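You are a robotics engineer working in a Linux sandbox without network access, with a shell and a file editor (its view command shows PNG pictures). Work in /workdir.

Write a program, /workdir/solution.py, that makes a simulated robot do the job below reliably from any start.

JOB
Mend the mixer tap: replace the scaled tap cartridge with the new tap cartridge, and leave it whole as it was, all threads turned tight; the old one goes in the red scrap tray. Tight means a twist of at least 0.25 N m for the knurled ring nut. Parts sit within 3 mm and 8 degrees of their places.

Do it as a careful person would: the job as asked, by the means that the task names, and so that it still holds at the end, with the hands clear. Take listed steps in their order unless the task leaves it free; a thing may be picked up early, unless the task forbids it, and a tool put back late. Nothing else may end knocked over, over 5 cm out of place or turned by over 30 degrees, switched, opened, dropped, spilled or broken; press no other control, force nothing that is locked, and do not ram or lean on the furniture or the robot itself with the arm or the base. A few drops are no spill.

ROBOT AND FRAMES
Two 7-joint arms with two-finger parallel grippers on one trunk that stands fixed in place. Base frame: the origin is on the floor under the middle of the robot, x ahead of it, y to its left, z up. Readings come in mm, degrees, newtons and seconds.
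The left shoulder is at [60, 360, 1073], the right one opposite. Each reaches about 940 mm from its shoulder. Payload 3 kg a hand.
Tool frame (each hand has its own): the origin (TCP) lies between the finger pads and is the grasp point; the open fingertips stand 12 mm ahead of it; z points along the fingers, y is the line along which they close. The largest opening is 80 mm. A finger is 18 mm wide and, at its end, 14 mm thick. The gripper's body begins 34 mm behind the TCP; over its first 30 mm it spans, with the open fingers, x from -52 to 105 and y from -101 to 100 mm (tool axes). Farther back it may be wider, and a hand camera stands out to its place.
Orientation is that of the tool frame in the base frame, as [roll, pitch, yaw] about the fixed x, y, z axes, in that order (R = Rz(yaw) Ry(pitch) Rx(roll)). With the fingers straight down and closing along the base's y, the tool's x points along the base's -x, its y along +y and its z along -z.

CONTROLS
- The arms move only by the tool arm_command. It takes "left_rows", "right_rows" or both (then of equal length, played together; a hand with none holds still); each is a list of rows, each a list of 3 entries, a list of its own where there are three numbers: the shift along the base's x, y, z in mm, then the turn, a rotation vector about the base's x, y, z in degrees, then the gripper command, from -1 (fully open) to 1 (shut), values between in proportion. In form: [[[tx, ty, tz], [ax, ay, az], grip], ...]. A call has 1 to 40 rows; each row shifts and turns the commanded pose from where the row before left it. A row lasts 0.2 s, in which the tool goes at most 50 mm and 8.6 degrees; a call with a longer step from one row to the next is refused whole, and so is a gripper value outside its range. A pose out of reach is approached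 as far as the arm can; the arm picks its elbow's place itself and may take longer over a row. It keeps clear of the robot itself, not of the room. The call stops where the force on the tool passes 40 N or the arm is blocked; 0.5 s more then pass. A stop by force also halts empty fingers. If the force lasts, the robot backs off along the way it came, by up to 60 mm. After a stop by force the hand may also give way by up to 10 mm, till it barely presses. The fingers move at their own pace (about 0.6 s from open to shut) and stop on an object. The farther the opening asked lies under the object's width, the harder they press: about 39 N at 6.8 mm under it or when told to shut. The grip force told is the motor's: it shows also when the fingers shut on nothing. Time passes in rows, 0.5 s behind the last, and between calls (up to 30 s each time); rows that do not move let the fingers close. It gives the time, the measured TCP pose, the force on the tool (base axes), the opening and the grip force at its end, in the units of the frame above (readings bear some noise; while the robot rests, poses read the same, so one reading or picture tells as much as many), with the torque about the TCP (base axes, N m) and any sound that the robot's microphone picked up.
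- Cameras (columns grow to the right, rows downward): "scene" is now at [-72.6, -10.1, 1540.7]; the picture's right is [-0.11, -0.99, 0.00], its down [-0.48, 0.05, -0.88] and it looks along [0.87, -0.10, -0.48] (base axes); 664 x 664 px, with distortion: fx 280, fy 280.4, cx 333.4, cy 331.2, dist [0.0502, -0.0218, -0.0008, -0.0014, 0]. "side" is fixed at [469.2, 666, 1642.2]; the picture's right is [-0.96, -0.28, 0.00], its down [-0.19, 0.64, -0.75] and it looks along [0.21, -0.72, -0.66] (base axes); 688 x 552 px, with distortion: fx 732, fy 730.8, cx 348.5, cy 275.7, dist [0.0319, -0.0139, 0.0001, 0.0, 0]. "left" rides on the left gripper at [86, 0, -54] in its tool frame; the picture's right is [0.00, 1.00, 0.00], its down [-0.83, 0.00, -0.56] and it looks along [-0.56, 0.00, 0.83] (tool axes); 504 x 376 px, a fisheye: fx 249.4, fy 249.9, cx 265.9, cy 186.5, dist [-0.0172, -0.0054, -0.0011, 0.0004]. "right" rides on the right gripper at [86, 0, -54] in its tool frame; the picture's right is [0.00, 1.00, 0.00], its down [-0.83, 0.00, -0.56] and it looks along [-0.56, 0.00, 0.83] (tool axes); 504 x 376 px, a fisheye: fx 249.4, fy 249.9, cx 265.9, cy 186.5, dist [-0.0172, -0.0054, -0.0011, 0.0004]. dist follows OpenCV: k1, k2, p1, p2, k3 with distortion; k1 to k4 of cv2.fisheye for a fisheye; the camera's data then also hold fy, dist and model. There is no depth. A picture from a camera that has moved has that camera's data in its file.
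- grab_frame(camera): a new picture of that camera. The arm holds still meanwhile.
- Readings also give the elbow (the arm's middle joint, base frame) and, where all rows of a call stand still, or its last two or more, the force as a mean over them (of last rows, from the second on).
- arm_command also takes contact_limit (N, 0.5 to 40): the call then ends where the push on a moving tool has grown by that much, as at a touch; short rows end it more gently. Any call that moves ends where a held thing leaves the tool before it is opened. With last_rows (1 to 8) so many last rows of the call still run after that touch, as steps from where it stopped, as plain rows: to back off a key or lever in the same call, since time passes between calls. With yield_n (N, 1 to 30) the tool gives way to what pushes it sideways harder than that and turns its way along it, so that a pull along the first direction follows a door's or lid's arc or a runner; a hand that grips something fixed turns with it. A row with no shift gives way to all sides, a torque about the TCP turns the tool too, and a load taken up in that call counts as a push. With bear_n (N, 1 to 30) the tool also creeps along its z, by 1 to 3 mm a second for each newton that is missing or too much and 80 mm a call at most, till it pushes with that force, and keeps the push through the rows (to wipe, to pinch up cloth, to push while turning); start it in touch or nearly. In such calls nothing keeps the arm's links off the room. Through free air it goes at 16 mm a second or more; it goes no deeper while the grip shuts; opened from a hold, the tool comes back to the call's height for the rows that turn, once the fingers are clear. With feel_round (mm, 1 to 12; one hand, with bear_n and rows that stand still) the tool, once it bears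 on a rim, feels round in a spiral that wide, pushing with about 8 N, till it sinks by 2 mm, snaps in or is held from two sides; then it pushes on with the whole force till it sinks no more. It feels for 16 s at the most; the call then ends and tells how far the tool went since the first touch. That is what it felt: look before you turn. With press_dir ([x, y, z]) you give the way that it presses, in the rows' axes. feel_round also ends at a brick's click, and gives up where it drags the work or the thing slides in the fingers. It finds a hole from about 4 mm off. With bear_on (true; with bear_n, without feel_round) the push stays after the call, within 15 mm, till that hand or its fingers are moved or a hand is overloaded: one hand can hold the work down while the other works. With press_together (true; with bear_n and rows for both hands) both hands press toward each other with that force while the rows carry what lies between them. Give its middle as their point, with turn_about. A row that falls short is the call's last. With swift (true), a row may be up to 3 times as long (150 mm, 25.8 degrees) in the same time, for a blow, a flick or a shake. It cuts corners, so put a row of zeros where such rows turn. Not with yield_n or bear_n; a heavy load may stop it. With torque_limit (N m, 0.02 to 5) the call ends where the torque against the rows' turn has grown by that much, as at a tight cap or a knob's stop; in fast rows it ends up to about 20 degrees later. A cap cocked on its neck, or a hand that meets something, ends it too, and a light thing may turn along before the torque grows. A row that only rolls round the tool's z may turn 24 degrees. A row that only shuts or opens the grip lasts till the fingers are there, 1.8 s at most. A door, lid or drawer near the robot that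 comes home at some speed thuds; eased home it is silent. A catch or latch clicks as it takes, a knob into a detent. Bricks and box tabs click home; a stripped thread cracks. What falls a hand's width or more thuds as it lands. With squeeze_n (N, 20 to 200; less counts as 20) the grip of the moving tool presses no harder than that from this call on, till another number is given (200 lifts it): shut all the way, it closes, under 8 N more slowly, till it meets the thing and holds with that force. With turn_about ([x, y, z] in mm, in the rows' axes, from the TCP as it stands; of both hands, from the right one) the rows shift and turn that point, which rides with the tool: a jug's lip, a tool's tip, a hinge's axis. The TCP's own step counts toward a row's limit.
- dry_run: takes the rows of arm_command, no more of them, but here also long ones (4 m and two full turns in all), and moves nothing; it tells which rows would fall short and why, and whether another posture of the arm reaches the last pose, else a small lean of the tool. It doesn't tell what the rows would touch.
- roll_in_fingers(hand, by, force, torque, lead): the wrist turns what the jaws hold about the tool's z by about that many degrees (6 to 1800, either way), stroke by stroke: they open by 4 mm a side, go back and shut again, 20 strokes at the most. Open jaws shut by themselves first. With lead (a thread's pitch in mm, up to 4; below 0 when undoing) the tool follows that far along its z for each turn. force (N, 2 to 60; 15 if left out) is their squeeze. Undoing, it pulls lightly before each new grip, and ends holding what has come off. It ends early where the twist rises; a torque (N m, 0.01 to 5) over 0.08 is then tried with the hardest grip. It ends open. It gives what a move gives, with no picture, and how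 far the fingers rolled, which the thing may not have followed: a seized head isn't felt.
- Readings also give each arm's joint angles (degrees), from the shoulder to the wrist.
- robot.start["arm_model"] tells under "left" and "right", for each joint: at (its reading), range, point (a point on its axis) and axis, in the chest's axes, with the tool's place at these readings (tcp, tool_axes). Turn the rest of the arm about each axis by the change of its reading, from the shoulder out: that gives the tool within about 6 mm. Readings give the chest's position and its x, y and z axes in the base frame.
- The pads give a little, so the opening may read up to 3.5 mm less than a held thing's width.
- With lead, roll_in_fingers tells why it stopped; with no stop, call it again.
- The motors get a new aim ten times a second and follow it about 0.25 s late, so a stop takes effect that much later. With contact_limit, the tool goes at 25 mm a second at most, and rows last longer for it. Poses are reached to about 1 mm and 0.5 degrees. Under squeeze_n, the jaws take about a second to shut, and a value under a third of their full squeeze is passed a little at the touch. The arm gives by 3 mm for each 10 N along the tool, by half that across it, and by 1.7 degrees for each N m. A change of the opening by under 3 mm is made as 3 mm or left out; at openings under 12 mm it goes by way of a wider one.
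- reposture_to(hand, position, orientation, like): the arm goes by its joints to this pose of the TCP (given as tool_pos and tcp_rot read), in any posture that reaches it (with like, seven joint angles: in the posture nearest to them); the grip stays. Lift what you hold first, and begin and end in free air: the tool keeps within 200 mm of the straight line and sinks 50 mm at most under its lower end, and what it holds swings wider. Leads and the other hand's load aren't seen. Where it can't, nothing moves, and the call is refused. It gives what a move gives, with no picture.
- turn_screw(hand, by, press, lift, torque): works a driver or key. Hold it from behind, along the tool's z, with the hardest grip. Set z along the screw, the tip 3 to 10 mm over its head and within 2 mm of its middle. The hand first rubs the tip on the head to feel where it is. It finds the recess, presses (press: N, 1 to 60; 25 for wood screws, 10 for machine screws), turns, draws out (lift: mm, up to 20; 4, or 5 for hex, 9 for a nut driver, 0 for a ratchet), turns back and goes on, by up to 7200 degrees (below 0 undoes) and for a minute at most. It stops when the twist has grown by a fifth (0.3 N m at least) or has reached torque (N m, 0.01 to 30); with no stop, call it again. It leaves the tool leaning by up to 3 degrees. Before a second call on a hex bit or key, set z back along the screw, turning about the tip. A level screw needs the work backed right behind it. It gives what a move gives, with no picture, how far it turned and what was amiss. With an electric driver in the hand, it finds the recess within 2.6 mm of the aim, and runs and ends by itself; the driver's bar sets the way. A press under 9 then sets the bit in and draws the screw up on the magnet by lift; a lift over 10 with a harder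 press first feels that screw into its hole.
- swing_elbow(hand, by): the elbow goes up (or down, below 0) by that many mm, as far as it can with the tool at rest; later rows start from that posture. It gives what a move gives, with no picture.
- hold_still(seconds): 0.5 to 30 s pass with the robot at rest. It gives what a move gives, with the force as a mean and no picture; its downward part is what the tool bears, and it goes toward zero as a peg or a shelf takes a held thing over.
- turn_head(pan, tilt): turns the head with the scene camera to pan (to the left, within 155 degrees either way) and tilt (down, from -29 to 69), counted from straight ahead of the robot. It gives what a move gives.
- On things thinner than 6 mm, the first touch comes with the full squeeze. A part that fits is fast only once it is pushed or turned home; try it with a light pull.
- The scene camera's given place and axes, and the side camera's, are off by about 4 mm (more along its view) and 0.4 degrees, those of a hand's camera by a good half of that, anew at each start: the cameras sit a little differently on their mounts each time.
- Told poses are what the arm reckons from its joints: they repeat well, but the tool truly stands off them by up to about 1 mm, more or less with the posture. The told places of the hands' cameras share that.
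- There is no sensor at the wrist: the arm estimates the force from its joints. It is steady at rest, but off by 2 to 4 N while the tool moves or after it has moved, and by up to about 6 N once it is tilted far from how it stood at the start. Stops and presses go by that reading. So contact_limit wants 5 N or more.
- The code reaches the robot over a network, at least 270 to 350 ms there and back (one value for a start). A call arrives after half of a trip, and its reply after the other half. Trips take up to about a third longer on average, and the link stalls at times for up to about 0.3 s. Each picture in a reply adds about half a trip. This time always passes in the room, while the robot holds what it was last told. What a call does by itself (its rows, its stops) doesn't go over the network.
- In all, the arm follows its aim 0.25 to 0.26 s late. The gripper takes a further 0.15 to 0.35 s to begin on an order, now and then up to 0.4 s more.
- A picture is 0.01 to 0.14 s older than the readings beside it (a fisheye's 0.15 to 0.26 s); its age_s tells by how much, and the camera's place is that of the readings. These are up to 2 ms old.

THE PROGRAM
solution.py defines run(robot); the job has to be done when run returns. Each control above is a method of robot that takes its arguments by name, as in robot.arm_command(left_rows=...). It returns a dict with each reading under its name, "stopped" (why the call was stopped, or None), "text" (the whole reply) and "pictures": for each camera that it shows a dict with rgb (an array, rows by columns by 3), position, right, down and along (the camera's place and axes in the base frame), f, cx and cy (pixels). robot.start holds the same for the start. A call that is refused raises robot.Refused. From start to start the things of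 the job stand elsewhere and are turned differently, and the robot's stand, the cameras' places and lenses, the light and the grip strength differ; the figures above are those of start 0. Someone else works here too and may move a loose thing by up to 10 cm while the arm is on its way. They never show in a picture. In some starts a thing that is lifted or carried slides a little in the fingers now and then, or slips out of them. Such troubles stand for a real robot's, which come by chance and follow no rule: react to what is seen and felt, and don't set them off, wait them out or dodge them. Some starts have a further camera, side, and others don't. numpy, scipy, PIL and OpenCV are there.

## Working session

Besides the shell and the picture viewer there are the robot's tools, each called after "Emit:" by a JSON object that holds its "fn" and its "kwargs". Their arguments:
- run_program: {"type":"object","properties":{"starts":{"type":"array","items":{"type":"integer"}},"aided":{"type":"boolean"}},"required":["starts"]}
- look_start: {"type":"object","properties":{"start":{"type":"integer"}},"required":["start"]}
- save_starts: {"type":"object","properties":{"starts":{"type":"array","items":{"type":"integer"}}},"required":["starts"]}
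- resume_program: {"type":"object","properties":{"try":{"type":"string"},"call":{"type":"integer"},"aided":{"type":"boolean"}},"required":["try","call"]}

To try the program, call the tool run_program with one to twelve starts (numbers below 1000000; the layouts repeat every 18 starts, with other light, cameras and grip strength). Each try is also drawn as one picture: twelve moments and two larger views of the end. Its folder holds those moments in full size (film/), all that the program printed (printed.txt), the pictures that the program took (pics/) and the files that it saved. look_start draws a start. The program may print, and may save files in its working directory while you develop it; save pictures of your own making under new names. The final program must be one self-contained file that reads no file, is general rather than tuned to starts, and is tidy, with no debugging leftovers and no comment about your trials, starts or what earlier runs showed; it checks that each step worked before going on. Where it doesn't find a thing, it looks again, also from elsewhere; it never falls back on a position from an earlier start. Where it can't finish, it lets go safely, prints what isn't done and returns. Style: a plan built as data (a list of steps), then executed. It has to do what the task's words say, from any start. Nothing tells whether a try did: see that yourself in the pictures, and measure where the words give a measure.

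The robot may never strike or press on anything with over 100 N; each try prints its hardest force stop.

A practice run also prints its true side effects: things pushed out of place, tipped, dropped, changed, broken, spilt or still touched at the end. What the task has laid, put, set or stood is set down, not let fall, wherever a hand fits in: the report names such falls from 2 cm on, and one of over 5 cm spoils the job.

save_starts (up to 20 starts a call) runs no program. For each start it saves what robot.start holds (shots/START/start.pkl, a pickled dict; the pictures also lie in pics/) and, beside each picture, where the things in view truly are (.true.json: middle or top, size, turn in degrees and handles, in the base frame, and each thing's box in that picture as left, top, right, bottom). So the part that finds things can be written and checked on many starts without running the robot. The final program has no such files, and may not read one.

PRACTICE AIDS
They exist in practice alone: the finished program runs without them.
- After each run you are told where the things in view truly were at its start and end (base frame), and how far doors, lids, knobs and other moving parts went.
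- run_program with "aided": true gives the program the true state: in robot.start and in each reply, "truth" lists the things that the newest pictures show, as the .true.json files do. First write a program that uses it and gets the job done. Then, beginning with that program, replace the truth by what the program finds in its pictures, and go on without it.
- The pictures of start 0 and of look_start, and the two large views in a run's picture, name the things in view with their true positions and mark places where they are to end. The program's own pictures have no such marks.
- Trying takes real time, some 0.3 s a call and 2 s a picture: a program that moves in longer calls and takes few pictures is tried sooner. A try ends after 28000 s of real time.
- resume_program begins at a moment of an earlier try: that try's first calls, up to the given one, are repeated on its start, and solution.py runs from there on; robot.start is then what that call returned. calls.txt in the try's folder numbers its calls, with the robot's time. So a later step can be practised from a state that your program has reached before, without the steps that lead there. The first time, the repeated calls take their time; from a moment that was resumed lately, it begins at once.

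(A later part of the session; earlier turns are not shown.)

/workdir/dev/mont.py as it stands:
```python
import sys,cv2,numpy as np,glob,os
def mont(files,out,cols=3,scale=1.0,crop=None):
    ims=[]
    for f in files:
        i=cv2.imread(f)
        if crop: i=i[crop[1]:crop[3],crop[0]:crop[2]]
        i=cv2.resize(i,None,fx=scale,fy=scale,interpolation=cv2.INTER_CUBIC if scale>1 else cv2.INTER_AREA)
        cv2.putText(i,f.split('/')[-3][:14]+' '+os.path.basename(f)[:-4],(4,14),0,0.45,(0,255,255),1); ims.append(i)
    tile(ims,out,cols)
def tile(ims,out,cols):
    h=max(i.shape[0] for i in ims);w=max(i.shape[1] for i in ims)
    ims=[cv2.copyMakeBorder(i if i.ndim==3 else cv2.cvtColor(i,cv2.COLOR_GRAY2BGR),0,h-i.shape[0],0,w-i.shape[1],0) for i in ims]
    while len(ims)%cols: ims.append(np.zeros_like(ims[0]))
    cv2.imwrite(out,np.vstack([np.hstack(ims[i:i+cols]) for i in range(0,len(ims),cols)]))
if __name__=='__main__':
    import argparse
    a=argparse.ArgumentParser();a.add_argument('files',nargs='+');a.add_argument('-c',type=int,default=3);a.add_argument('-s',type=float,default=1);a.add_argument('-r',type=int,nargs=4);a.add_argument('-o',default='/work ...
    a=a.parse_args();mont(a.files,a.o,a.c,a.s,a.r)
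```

```bash
cd /workdir; ls; ls dev dev/src; cat dev/build.sh; cat dev/src/00_head.py dev/src/10_geometry.py dev/src/15_shapes.py
```

```text
dev
m.png
m1.png
m2.png
m_scene0.png
m_scene1.png
m_side.png
pics
runs
shots
solution.py
start0
t_list.py
v1.png
v17.png
v2.png
dev:
build.sh
calib.pkl
calib0.py
calib2.pkl
cam.py
core.py
e1.py
e10.py
e11.py
e12.py
e13.py
e2.py
e3.py
e4.py
e5.py
e6.py
e7.py
e8.py
e9.py
lib.py
mont.py
pr.sh
src
t1.py
t2.py
t3.py
t4.py
t5.py
t6.py
util.py
vplane.py

dev/src:
00_head.py
10_geometry.py
15_shapes.py
20_vision.py
#!/bin/bash
# build.sh [extra files...]: core.py = the sources; ../solution.py = core + extras
cd /workdir/dev; cat src/*.py > core.py; cat core.py "$@" > ../solution.py
"""Mend a mixer tap: swap its scaled cartridge for the new one.

The job is the list PLAN at the end of this file. Things are found by fitting their shapes to the
hand cameras' pictures; each step checks its result by touch or by sight before the next begins.
Lengths are in mm, angles in degrees, and a pose is a 4 x 4 matrix in the base frame.
"""
import itertools
from dataclasses import dataclass, field

import cv2
import numpy as np
from scipy.spatial.transform import Rotation


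class GiveUp(Exception):
    """The job cannot go on."""


class Setback(Exception):
    """An attempt went wrong; looking again and starting it afresh may help."""


# ---------------------------------------------------------------------------------------------
# Poses and solids
# ---------------------------------------------------------------------------------------------

EYE = np.eye(4)
UP = np.array([0.0, 0.0, 1.0])


def shift(x=0.0, y=0.0, z=0.0):
    """The pose, or array of poses, that shifts by x, y, z."""
    vector = np.stack(np.broadcast_arrays(x, y, z), -1)
    poses = np.tile(EYE, vector.shape[:-1] + (1, 1))
    poses[..., :3, 3] = vector
    return poses


def turn(x=0.0, y=0.0, z=0.0):
    """The pose, or array of poses, that turns by the rotation vector x, y, z."""
    vector = np.stack(np.broadcast_arrays(x, y, z), -1).astype(float)
    poses = np.tile(EYE, vector.shape[:-1] + (1, 1))
    matrices = Rotation.from_rotvec(vector.reshape(-1, 3), degrees=True).as_matrix()
    poses[..., :3, :3] = matrices.reshape(vector.shape[:-1] + (3, 3))
    return poses


DOWN = turn(y=180)


def invert(poses):
    return np.linalg.inv(poses)


def rotate(poses, vectors):
    return vectors @ np.swapaxes(poses[..., :3, :3], -1, -2)


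def place(poses, points):
    return rotate(poses, points) + poses[..., None, :3, 3]


def origin(poses):
    return poses[..., :3, 3]


def moved_to(poses, points):
    """The same orientations at other places."""
    return shift(*np.moveaxis(points - origin(poses), -1, 0)) @ poses


def norm(vectors):
    return np.linalg.norm(vectors, axis=-1)


def unit(vectors):
    return vectors / (norm(vectors)[..., None] + 1e-12)


def wrap(angle):
    return (angle + 180) % 360 - 180


def heading(vectors):
    return np.degrees(np.arctan2(vectors[..., 1], vectors[..., 0]))


def angle_between(first, second):
    return np.degrees(np.arccos(np.clip((unit(first) * unit(second)).sum(-1), -1, 1)))


def turn_between(first, second):
    """The rotation vector, in base axes, that takes one orientation to the other."""
    change = second[..., :3, :3] @ np.swapaxes(first[..., :3, :3], -1, -2)
    vectors = Rotation.from_matrix(change.reshape(-1, 3, 3)).as_rotvec(degrees=True)
    return vectors.reshape(change.shape[:-1])


def grid(*axes):
    """All combinations of the values along the axes, as one flat array for each axis."""
    return [values.ravel() for values in np.meshgrid(*axes, indexing="ij")]


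def midpoints(length, step):
    """The middles of equal pieces of about one step, as fractions of a length."""
    count = max(1, round(length / step))
    return (np.arange(count) + 0.5) / count


def line_samples(start, end, step):
    """Points along a line, each with the piece of line that it stands for."""
    along = midpoints(norm(end - start), step)[:, None]
    return start + along * (end - start), np.tile((end - start) / len(along), (len(along), 1))


class Lathe:
    """A solid of revolution about z.

    The profile runs anticlockwise through corners (radius, height, material of the next face).
    """
    CELL, BORDER = 0.25, 12.0

    def __init__(self, *profile, at=EYE):
        self.at = at
        corners = np.array([corner[:2] for corner in profile], float)
        self.faces = [(start, end, corner[2]) for start, end, corner
                      in zip(corners, np.roll(corners, -1, 0), profile) if start[0] + end[0] > 0]
        self.rims = corners[corners[:, 0] > 0]
        self.low = np.array([0.0, corners[:, 1].min() - self.BORDER])
        self.high = corners.max(0) + self.BORDER
        cells = np.ceil((self.high - self.low) / self.CELL).astype(int) + 1
        inside = np.zeros(cells[::-1], np.uint8)
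        cv2.fillPoly(inside, [np.round((corners - self.low) / self.CELL).astype(np.int32)], 1)
        self.table = self.CELL * (cv2.distanceTransform(1 - inside, cv2.DIST_L2, 5)
                                  - cv2.distanceTransform(inside, cv2.DIST_L2, 5))

    def distance(self, points):
        radius, height = np.hypot(points[..., 0], points[..., 1]), points[..., 2]
        near_radius = np.minimum(radius, self.high[0])
        near_height = np.clip(height, self.low[1], self.high[1])
        near = self.table[((near_height - self.low[1]) / self.CELL + 0.5).astype(int),
                          (near_radius / self.CELL + 0.5).astype(int)]
        return near + np.hypot(radius - near_radius, height - near_height)

    @staticmethod
    def ring(radius, height, step):
        angles = 2 * np.pi * midpoints(2 * np.pi * radius, min(step, radius))
        outward = np.stack([np.cos(angles), np.sin(angles), 0 * angles], -1)
        return radius * outward + height * UP, outward, 2 * np.pi * radius / len(angles)

    def patches(self, step):
        """Points on the surface, their normals scaled by area, and their material."""
        for start, end, material in self.faces:
            along = midpoints(norm(end - start), step)
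            wide, tall = (end - start) / len(along)
            for fraction in along:
                points, outward, arc = self.ring(*(start + fraction * (end - start)), step)
                yield points, arc * (tall * outward - wide * UP), material

    def edges(self, eye, step):
        """Points on the rims and on the outline as seen from an eye, with their directions."""
        for radius, height in self.rims:
            points, outward, arc = self.ring(radius, height, step)
            yield points, arc * np.cross(UP, outward)
        for start, end, _ in self.faces:
            wide, tall = end - start
            if tall > 2:
                cosine = (start[0] + wide / tall * (eye[2] - start[1])) / (norm(eye[:2]) + 1e-9)
                for side in (-1, 1) if abs(cosine) < 1 else ():
                    angle = np.arctan2(eye[1], eye[0]) + side * np.arccos(cosine)
                    plane = np.array([[np.cos(angle), np.sin(angle), 0], UP])
                    yield line_samples(start @ plane, end @ plane, step)


class Box:
    """A cuboid given by its spans along x, y and z."""

    def __init__(self, x, y, z, material, at=EYE):
        spans = np.array([x, y, z], float)
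        self.half = np.ptp(spans, axis=1) / 2
        self.at = at @ shift(*spans.mean(1))
        self.material = material

    def distance(self, points):
        x, y, z = (np.abs(points[..., axis]) - self.half[axis] for axis in range(3))
        outside = np.sqrt(np.maximum(x, 0) ** 2 + np.maximum(y, 0) ** 2 + np.maximum(z, 0) ** 2)
        return outside + np.minimum(np.maximum(np.maximum(x, y), z), 0)

    def patches(self, step):
        for axis, sign in itertools.product(range(3), (-1, 1)):
            spans = [(2 * midpoints(2 * half, step) - 1) * half for half in self.half]
            spans[axis] = [sign * self.half[axis]]
            points = np.stack(grid(*spans), -1)
            area = 4 * self.half.prod() / self.half[axis] / len(points)
            yield points, np.tile(sign * area * EYE[axis, :3], (len(points), 1)), self.material

    def edges(self, eye, step):
        for axis, first, second in itertools.product(range(3), (-1, 1), (-1, 1)):
            start, end = (np.roll([sign, first, second], axis) * self.half for sign in (-1, 1))
            yield line_samples(start, end, step)


def rod(start, end, radius, material):
    """A cylinder between two points of the x-z plane."""
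    (x, z), length = start, np.hypot(*np.subtract(end, start))
    lean = np.degrees(np.arctan2(*np.subtract(end, start)))
    return Lathe((0, 0, material), (radius, 0, material), (radius, length, material),
                 (0, length, material), at=shift(x, 0, z) @ turn(y=lean))


class Shape:
    """A union of solids, with its surface sampled about one step apart."""

    def __init__(self, *solids, step=2.5):
        self.solids, self.step = solids, step
        self.into = [invert(solid.at) for solid in solids]
        patches = [(place(solid.at, points), rotate(solid.at, areas), [material] * len(points))
                   for solid in solids for points, areas, material in solid.patches(step)]
        points, areas, materials = (np.concatenate(column) for column in zip(*patches))
        bare = self.distance(points + 0.6 * unit(areas)) > 0
        self.points, self.areas, self.materials = points[bare], areas[bare], materials[bare]
        self.skin = np.concatenate([self.points, self.edges(1e4 * UP)[0]])
        self.middle = (self.skin.min(0) + self.skin.max(0)) / 2
        self.radius = norm(self.skin - self.middle).max()

    def distance(self, points):
        return np.min([solid.distance(rotate(into, points) + origin(into))
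                       for solid, into in zip(self.solids, self.into)], axis=0)

    def edges(self, eye):
        found = [(place(solid.at, points), rotate(solid.at, pieces))
                 for solid, into in zip(self.solids, self.into)
                 for points, pieces in solid.edges(rotate(into, eye) + origin(into), self.step)]
        return tuple(np.concatenate(column) for column in zip(*found))


@dataclass
class Body:
    """A shape at a pose."""
    shape: Shape
    pose: np.ndarray

    @property
    def middle(self):
        return place(self.pose, self.shape.middle)[0]

    def distance(self, points):
        """Signed distances to the surface; far away, a lower bound."""
        gaps = norm(points - self.middle) - self.shape.radius
        near = gaps < 40
        gaps[near] = self.shape.distance(place(invert(self.pose), points[near]))
        return gaps

    def hides(self, points, eye):
        """Which of the points this body hides from an eye."""
        rays = unit(eye - points)
        nearest = ((self.middle - points) * rays).sum(-1)
        travel = np.maximum(nearest - self.shape.radius, 0) + 1.2
        limit = np.minimum(nearest + self.shape.radius, norm(eye - points))
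        hidden = np.zeros(len(points), bool)
        live = np.flatnonzero(norm(points + nearest[:, None] * rays - self.middle) < self.shape.radius)
        into = invert(self.pose)
        points, rays = place(into, points), rotate(into, rays)
        while len(live := live[travel[live] < limit[live]]):
            gaps = self.shape.distance(points[live] + travel[live, None] * rays[live])
            hidden[live] = gaps < -0.3
            travel[live] += np.maximum(gaps, 1.2)
            live = live[gaps >= -0.3]
        return hidden


# ---------------------------------------------------------------------------------------------
# What the things look like. A part's frame lies in the middle of its underside; on the tap its
# x points along the spout. The tap's frame lies on its axis, at the level of the worktop.
# ---------------------------------------------------------------------------------------------

SLAB_TOP = 34.0
SLAB = Shape(Box((-88, 172), (-75, 75), (0, SLAB_TOP), "granite"), step=7)
TAP = Shape(
    Lathe((0, SLAB_TOP, "chrome"), (30, SLAB_TOP, "chrome"), (30, 37, "chrome"), (26, 38, "chrome"),
          (26, 109, "chrome"), (20, 109, "brass"), (20, 125, "brass"), (18, 125, "brass"),
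          (18, 96, "brass"), (0, 96, "brass")),
    rod((20, 68), (150, 100), 11, "chrome"),
    rod((153, 102), (156, 72), 11, "chrome"), step=4)
TRAY = Shape(
    Box((-55, 55), (-70, 70), (0, 4), "red"),
    *(Box((side * 52, side * 55), (-70, 70), (0, 25), "red") for side in (-1, 1)),
    *(Box((-55, 55), (side * 67, side * 70), (0, 25), "red") for side in (-1, 1)), step=6)
LEAFLET = Shape(Box((0, 2), (-210, 210), (0, 305), "paper", at=turn(y=30)), step=14)

LEVER = Shape(
    Lathe((0, 0, "chrome"), (21.5, 0, "chrome"), (21.5, 18, "chrome"), (20, 28, "chrome"),
          (0, 28, "chrome")),
    Box((0, 84), (-8.5, 8.5), (-3.5, 3.5), "chrome", at=shift(16, 0, 23) @ turn(y=-9.5)),
    *(Lathe((0, 27, colour), (2.7, 27, colour), (2.7, 28.8, colour), (0, 28.8, colour), at=shift(y=y))
      for colour, y in (("red", 4.5), ("blue", -4.5))))
DOME = Shape(Lathe((24.5, 0, "chrome"), (26, 0, "chrome"), (26, 29, "chrome"), (23, 34, "chrome"),
                   (14, 34, "chrome"), (14, 31, "chrome"), (24.5, 29, "chrome")))
NUT = Shape(Lathe((20.3, 0, "brass"), (23.5, 0, "brass"), (23.5, 22, "brass"), (12.7, 22, "brass"),
                  (12.7, 18, "brass"), (20.3, 18, "brass")))


def cartridge(body, trim):
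    return Shape(
        Lathe((0, 0, trim), (17.5, 0, trim), (17.5, 9, body), (17.5, 34, body), (11.7, 34, trim),
              (11.7, 47, trim), (0, 47, trim)),
        Box((-4.5, 4.5), (-4.5, 4.5), (47, 70), trim),
        Box((-2, 2), (17, 19.5), (18, 32), "red"))


NEW_CARTRIDGE = cartridge("blue", "white")
OLD_CARTRIDGE = cartridge("beige", "beige")


def hand_shape(opening, step=7):
    """The gripper and its camera, in the tool frame."""
    half = opening / 2
    fingers = [Box((-wide, wide), (side * (half + inner), side * (half + outer)), z, "hand")
               for side in (-1, 1)
               for wide, inner, outer, z in ((9, 0, 14, (-9, 12)), (10, 4, 21, (-19, -9)),
                                             (10.5, 9, 28, (-34, -19)))]
    return Shape(*fingers,
                 Box((-22, 22), (-101, 101), (-44, -34), "hand"),
                 Box((-32, 32), (-101, 101), (-100, -44), "hand"),
                 Box((-52, -32), (-45, 45), (-110, -43.5), "hand"), step=step)


CAMERA_HOUSING = Shape(Box((-12, 12), (-22, 22), (-32, 0), "hand", at=shift(86, 0, -54) @ turn(y=-34)),
                       rod((90, -75), (35, -125), 9, "hand"), step=10)
```

```bash
cd /workdir; cat dev/src/20_vision.py; cat dev/util.py
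```

```text
# ---------------------------------------------------------------------------------------------
# Pictures, and fitting shapes to them
# ---------------------------------------------------------------------------------------------

# Colours as blobs (log red/green, log blue/green, spread), counted from the worktop's wood.
GREY = (-0.17, 0.24)
COLOURS = {
    "wood": [(0.0, 0.0, 0.04), (-0.035, 0.06, 0.028)],
    "grey": [(*GREY, 0.05), (-0.12, 0.17, 0.035), (-0.30, 0.27, 0.07)],
    "red": [(0.9, 0.17, 0.17), (0.55, 0.15, 0.12)],
    "blue": [(-0.55, 0.77, 0.16), (-0.33, 0.56, 0.09)],
    "brass": [(0.0, -0.48, 0.13), (-0.03, -0.25, 0.06)],
    "beige": [(-0.115, 0.03, 0.035), (-0.14, 0.12, 0.03)],
}
# "sky" is chrome that mirrors what is above it; "chrome" may mirror the worktop as well.
MATERIALS = ["sky", "chrome", "granite", "paper", "white", "red", "blue", "brass", "beige"]
EDGE_LAYER = len(MATERIALS)
DOUBT = 0.05


def blur(image, sigma):
    return cv2.GaussianBlur(image, (0, 0), sigma)


def ramp(values, low, high):
    return np.clip((values - low) / (high - low), 0, 1)


def sample(image, columns, rows):
    """The image's values at places between its pixels; zero outside it."""
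    flat = [np.asarray(axis, np.float32).reshape(-1, axis.shape[-1]) for axis in (columns, rows)]
    return cv2.remap(image, *flat, cv2.INTER_LINEAR).reshape(columns.shape + image.shape[2:])


def whiten(image, sigma):
    """The image's detail at one scale, with even contrast."""
    detail = blur(image, sigma) - blur(image, 3 * sigma)
    return detail / np.sqrt(blur(detail ** 2, 5 * sigma) + 0.03 ** 2)


class View:
    """A hand camera's picture, with the camera's pose and the hand that shows in it."""

    def __init__(self, picture, hand, correction=EYE):
        self.rgb = np.asarray(picture["rgb"], np.float32)
        self.lens = picture["f"], picture["fy"], picture["cx"], picture["cy"]
        self.distortion = picture["dist"]
        self.told = shift(*picture["position"])
        axes = np.array([picture["right"], picture["down"], picture["along"]]).T
        self.told[:3, :3] = Rotation.from_matrix(axes).as_matrix()
        self.pose = self.told @ correction
        self.hand = hand
        self.lit = cv2.erode(np.uint8(blur(self.rgb.max(-1), 1.5) > 9), np.ones((5, 5), np.uint8)) > 0
        self.light = np.log(self.rgb.mean(-1) + 8)

    @property
    def eye(self):
        return origin(self.pose)

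    def bend(self, angle):
        """How far from the middle of the picture the fisheye puts a ray."""
        k1, k2, k3, k4 = self.distortion
        square = angle * angle
        return angle * (1 + square * (k1 + square * (k2 + square * (k3 + square * k4))))

    def pixels(self, points):
        """Columns and rows of points given in the camera's frame."""
        x, y, z = (points[..., axis].astype(np.float32) for axis in range(3))
        off_axis = np.sqrt(x * x + y * y) + 1e-6
        scale = self.bend(np.minimum(np.arctan2(off_axis, z), 1.6)) / off_axis
        fx, fy, cx, cy = self.lens
        return fx * scale * x + cx, fy * scale * y + cy

    def project(self, points):
        into = invert(self.pose)
        return self.pixels(rotate(into, points) + origin(into))

    def ground(self, height):
        """Where each pixel's ray meets a level plane."""
        fx, fy, cx, cy = self.lens
        rows, columns = np.indices(self.light.shape)
        x, y = (columns - cx) / fx, (rows - cy) / fy
        radius = np.hypot(x, y) + 1e-9
        angles = np.linspace(0, 1.6, 200)
        angle = np.interp(radius, self.bend(angles), angles)
        scale = np.sin(angle) / radius
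        rays = rotate(self.pose, np.stack([x * scale, y * scale, np.cos(angle)], -1))
        return self.eye + rays * ((height - self.eye[2]) / np.minimum(rays[..., 2:], -1e-3))

    def likeness(self):
        """How much each pixel looks like each material, from 0 to 1."""
        logs = np.log(blur(self.rgb, 0.8) + 8)
        chroma = logs[..., [0, 2]] - logs[..., [1]]
        counts = np.histogram2d(*chroma[self.lit].T, 200, [(-1, 1)] * 2)[0]
        counts = blur(counts, 2)
        both = counts * np.roll(counts, np.round(np.multiply(GREY, -100)).astype(int), (0, 1)) ** 0.5
        wood = (np.array(np.unravel_index(both.argmax(), both.shape)) + 0.5) / 100 - 1
        is_wood = self.lit & (norm(chroma - wood) < 0.06)
        chroma -= np.median(chroma[is_wood], axis=0)
        brightness = logs[..., 1] - np.median(logs[..., 1][is_wood])
        noise = (1.2 * np.exp(-logs[..., 1])) ** 2
        like = {name: np.max([np.exp(-((chroma[..., 0] - red) ** 2 + (chroma[..., 1] - blue) ** 2)
                                     / (2 * (spread ** 2 + noise))) for red, blue, spread in blobs], 0)
                for name, blobs in COLOURS.items()}
        clipped, glare = ramp(self.rgb[..., 0], 244, 253), ramp(self.rgb.min(-1), 215, 235)
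        wood, grey = np.maximum(like["wood"], clipped - glare), np.maximum(like["grey"], glare)
        speckle = blur(np.minimum(np.abs(self.light - blur(self.light, 2.5)), 0.15), 3.0)
        like.update(
            wood=wood, grey=grey, sky=np.maximum(grey, 0.1), chrome=np.maximum(grey, wood),
            granite=grey * ramp(speckle, 0.035, 0.07) * ramp(blur(brightness, 4), 0.2, -0.1),
            paper=grey * ramp(blur(brightness, 2), -0.7, -0.1),
            white=grey * ramp(brightness, -1.2, -0.5), beige=np.maximum(like["beige"], 0.3 * grey))
        return like

    def edge_layers(self):
        """The strength of edges, times the cosine and the sine of twice their normal's angle."""
        logs = np.log(blur(self.rgb, 0.7) + 12)
        mean = logs.mean(-1, keepdims=True)
        channels = np.dstack([mean, 2 * (logs - mean)])
        gx, gy = (cv2.Sobel(channels, cv2.CV_32F, dx, 1 - dx, scale=1 / 8) for dx in (1, 0))
        xx, yy, xy = (gx * gx).sum(-1), (gy * gy).sum(-1), (gx * gy).sum(-1)
        scale = self.lit / np.sqrt((xx + yy + 1e-9) * (blur(xx + yy, 3.5) + 0.035 ** 2))
        return [(xx - yy) * scale, 2 * xy * scale]

    def footprints(self, body, slack):
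        """Yields each material of a body with the pixels that it may cover."""
        points = place(body.pose, body.shape.points)
        sizes = self.lens[0] * (0.72 * body.shape.step + slack) / norm(points - self.eye) + 1
        discs = np.stack([*self.project(points), sizes], -1).round().astype(int)
        for material in set(body.shape.materials):
            mask = np.zeros(self.light.shape, np.uint8)
            for column, row, size in discs[body.shape.materials == material].tolist():
                cv2.circle(mask, (column, row), size, 1, -1)
            yield material, mask


class Evidence:
    """For each pixel of a view, how much better each material explains it than what is known."""

    def __init__(self, view, known=(), beyond=False, granite=None, slack=1.5):
        self.view, self.occluders = view, [view.hand, *known]
        like = view.likeness()
        usual = dict(like, granite=like["grey"] * (1 if granite is None else granite), paper=1, hand=1)
        explained = np.maximum(like["wood"], beyond | ~view.lit)
        for body in self.occluders:
            for material, mask in view.footprints(body, slack):
                explained = np.maximum(explained, mask * usual[material])
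        layers = [np.log((like[name] + DOUBT) / (explained + DOUBT)) * view.lit for name in MATERIALS]
        self.layers = np.float32(layers + view.edge_layers())
        self.blurred = {}

    def lookup(self, layer, columns, rows, sigma):
        """The values of the layers, blurred by sigma pixels."""
        sigma = round(2 ** (round(2 * np.log2(max(sigma, 0.4))) / 2), 2)
        if sigma not in self.blurred:
            layers = np.stack([blur(image, sigma) for image in self.layers])
            layers[EDGE_LAYER:] *= np.hypot(1, sigma / 1.5) ** 0.7
            layers[:, [0, -1]] = 0
            self.blurred[sigma] = layers.reshape(-1, layers.shape[-1])
        height = self.layers.shape[1]
        return sample(self.blurred[sigma], columns, np.clip(rows, 0, height - 1) + height * layer)


class Template:
    """The patches and edges of a body that a view should show, to score poses close to the body's."""

    def __init__(self, body, evidence, thinning=1, occluders=None):
        self.evidence, view, shape = evidence, evidence.view, body.shape
        eye = place(invert(body.pose), view.eye)[0]
        facing = (shape.areas * unit(eye - shape.points)).sum(-1)
        patches = np.flatnonzero(facing > 0)[::thinning]
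        points, pieces = (column[::thinning] for column in shape.edges(eye))
        world = place(body.pose, np.concatenate([shape.points[patches], points]))
        seen = np.ones(len(world), bool)
        for other in [body, *(evidence.occluders if occluders is None else occluders)]:
            seen[seen] = ~other.hides(world[seen], view.eye)
        patches, in_sight = patches[seen[:len(patches)]], seen[len(patches):]
        points, pieces = points[in_sight], pieces[in_sight]

        normals, rays = unit(shape.areas[patches]), unit(eye - shape.points[patches])
        mirrored = rotate(body.pose, 2 * (normals * rays).sum(-1, keepdims=True) * normals - rays)
        materials = shape.materials[patches]
        materials = np.where((materials == "chrome") & (mirrored[:, 2] > 0.1), "sky", materials)
        areas = facing[patches] * thinning / 100

        ends = [np.array(view.project(place(body.pose, points + side * pieces))) for side in (-0.5, 0.5)]
        twice = 2 * np.arctan2(*(ends[1] - ends[0])[::-1])
        lengths = norm(np.cross(pieces, unit(eye - points))) * thinning / 10

        self.points = np.concatenate([shape.points[patches], points, points])
        self.layer = np.float32([MATERIALS.index(name) for name in materials]
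                                + [EDGE_LAYER] * len(points) + [EDGE_LAYER + 1] * len(points))
        self.weights = np.concatenate([areas, -lengths * np.cos(twice), -lengths * np.sin(twice)])
        self.toll = 0.2 * lengths.sum()
        self.ideal = 2 * areas[materials != "chrome"].sum() + 0.8 * lengths.sum()
        self.pixels_per_mm = view.lens[0] / norm(eye - shape.middle)

    def score(self, poses, sigma, camera=None):
        """How well each pose matches, with the picture blurred by sigma mm."""
        if not len(self.points):
            return np.zeros(len(poses))
        view = self.evidence.view
        points = place(invert(view.pose if camera is None else camera) @ poses, self.points)
        values = self.evidence.lookup(self.layer, *view.pixels(points), sigma * self.pixels_per_mm)
        return values @ self.weights - self.toll


def maximise(score, spread, rounds=10, count=120):
    """The parameters near zero that score best, by sampling with a shrinking spread."""
    random = np.random.default_rng(0)
    spread = np.asarray(spread, float)
    free = spread > 0
    mean, covariance = np.zeros(free.sum()), np.diag(spread[free] ** 2)
    weights = np.log(count // 6 + 1) - np.log(np.arange(1, count // 6 + 1))
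    weights /= weights.sum()
    trials = np.zeros((count, len(spread)))
    for _ in range(rounds):
        steps = random.standard_normal((count, len(mean))) @ np.linalg.cholesky(covariance).T
        steps[0] = 0
        trials[:, free] = mean + steps
        best = steps[np.argsort(-score(trials))[:len(weights)]]
        mean = mean + weights @ best
        covariance = 0.3 * covariance + 0.7 * (best.T * weights) @ best
    trials[0, free] = mean
    return trials[0]


@dataclass
class Fit:
    """A body as found in pictures; the quality is its score as a share of a clear sighting's."""
    body: Body
    score: float
    quality: float


def rate(body, evidences, sigma=0.6):
    templates = [Template(body, evidence) for evidence in evidences]
    score = sum(template.score(body.pose[None], sigma)[0] for template in templates)
    return Fit(body, score, score / (sum(template.ideal for template in templates) + 5))


def refine(body, evidences, spread, sigmas=(1.5, 0.6), axes=EYE, stiffness=0.0):
    """Fits a body's pose.

    The spread tells how far it may be off: three shifts and three turns along the axes, and its
    spin about its own axis. The stiffness is the price of using all of that.
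    """
    spread = np.asarray(spread, float)
    pivot = moved_to(axes, body.middle)

    def poses(steps):
        change = pivot @ shift(*steps.T[:3]) @ turn(*steps.T[3:6]) @ invert(pivot)
        return change @ body.pose @ turn(z=steps.T[6])

    def score(trials):
        steps = found + trials
        price = stiffness * ((steps / (spread + 1e-9)) ** 2).sum(-1)
        return sum(template.score(poses(steps), sigma) for template in templates) - price

    found = np.zeros(7)
    for stage, sigma in enumerate(sigmas):
        thinning = 1 if sigma < 0.4 * body.shape.step else 3
        templates = [Template(Body(body.shape, poses(found)), evidence, thinning) for evidence in evidences]
        found = found + maximise(score, spread * 0.4 ** stage, rounds=4 + np.count_nonzero(spread))
    return rate(Body(body.shape, poses(found)), evidences, sigmas[-1])


def calibrate(evidences, bodies, height_spread):
    """Fits the camera's mounting error and the tap's pose to several views of the tap.

    Outlines pin the tap down, and the slab's speckle has to lie alike in all the views.
    Returns the camera's correction and the tap's pose.
    """
    spread = np.array([2.5, 2.5, 2.5, 0.25, 0.25, 0.25, 5, 5, height_spread, 1.5])
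    views, tap = [evidence.view for evidence in evidences], bodies[0].pose
    mounts = [invert(tap) @ body.pose for body in bodies]
    x, y = grid(np.arange(-80, 165, 3.5), np.arange(-68, 70, 3.5))
    specks = np.stack([x, y, 0 * x + SLAB_TOP], -1)

    def unpack(steps):
        return (shift(*steps.T[:3]) @ turn(*steps.T[3:6]), tap @ shift(*steps.T[6:9]) @ turn(z=steps.T[9]))

    def score(trials):
        steps = found + trials
        corrections, taps = unpack(steps)
        cameras = [view.told @ corrections for view in views]
        outlines = sum(template.score(taps @ mount, sigma, camera)
                       for camera, row in zip(cameras, templates) for template, mount in zip(row, mounts))
        looks = [sample(speckle, *view.pixels(place(invert(camera) @ taps, specks))) * seen
                 for view, camera, speckle, seen in zip(views, cameras, speckles, in_sight)]
        agreement = sum((one * other).sum(-1) for one, other in itertools.combinations(looks, 2))
        return outlines + agreement / 12 - 3 * ((steps / (spread + 1e-9)) ** 2).sum(-1)

    found = np.zeros(len(spread))
    for stage, sigma in enumerate((3.0, 1.5, 0.7)):
        correction, pose = unpack(found)
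        placed = [Body(body.shape, pose @ mount) for body, mount in zip(bodies, mounts)]
        for view in views:
            view.pose = view.told @ correction
        templates = [[Template(body, evidence, 2, [evidence.view.hand, *placed]) for body in placed]
                     for evidence in evidences]
        speckles = [whiten(view.light, sigma * row[0].pixels_per_mm) for view, row in zip(views, templates)]
        in_sight = [~np.any([body.hides(place(pose, specks), view.eye) for body in [view.hand, *placed]], 0)
                    for view in views]
        found = found + maximise(score, spread * 0.6 * 0.4 ** stage, rounds=16, count=100)
    correction, pose = unpack(found)
    for view in views:
        view.pose = view.told @ correction
    return correction, pose

import pickle,glob,json,os,sys,time
from core import *
from mont import tile
def poseof(p,R):
    T=np.eye(4);T[:3,:3]=R;T[:3,3]=p;return T
def data(run):
    return pickle.load(open(glob.glob(f'/workdir/runs/{run}*/data.pkl')[0],'rb'))
def viewof(e,corr=EYE): return View(e['pic'],poseof(e['p'],e['R']),e['w'],corr)
def draw(view,bodies,centre=None,half=60,scale=4,occ=None,gamma=.8,plain=False):
    h,w=view.rgb.shape[:2]
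    if centre is None: l,t,r,b=0,0,w,h
    else:
        u,v=view.project(np.asarray(centre,float)); l,t=int(u)-half,int(v)-half; r,b=l+2*half,t+2*half
    M=np.array([[scale,0,-l*scale+(scale-1)/2],[0,scale,-t*scale+(scale-1)/2]],float)
    im=cv2.warpAffine(np.clip(255*(view.rgb[...,::-1]/255)**gamma,0,255).astype(np.uint8),M,(int((r-l)*scale),int((b-t)*scale)),flags=cv2.INTER_CUBIC)
    if plain: return im
    for B in bodies:
        p,_=B.shape.edges(place(invert(B.pose),view.eye)[0]); p=place(B.pose,p)
        ok=np.ones(len(p),bool)
        for O in (bodies if occ is None else occ): ok&=~O.hides(p,view.eye)
        u,v=view.project(p[ok])
        for x,y in zip(u,v): cv2.circle(im,(int(round((x*M[0,0]+M[0,2])*8)),int(round((y*M[1,1]+M[1,2])*8))),8,(0,255,0),-1,cv2.LINE_AA,3)
    return im
_H={}
def hshape(w):
    w=round(w)
    if w not in _H: _H[w]=hand_shape(w)
    return _H[w]
def viewof(e,corr=EYE): return View(e['pic'],Body(hshape(e['w']),poseof(e['p'],e['R'])),corr)
def tr(e,n): return next((t for t in e['truth'] if t['name']==n),None)
def heat(a,lim=3):
    a=np.clip(a/lim,-1,1); return np.uint8(np.dstack([np.maximum(-a,0)*.6,np.maximum(a,0),np.maximum(a,0)])*255)
RUNS=['016_start1','016_start3','016_start4','016_start5','016_start6','016_start7']
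```

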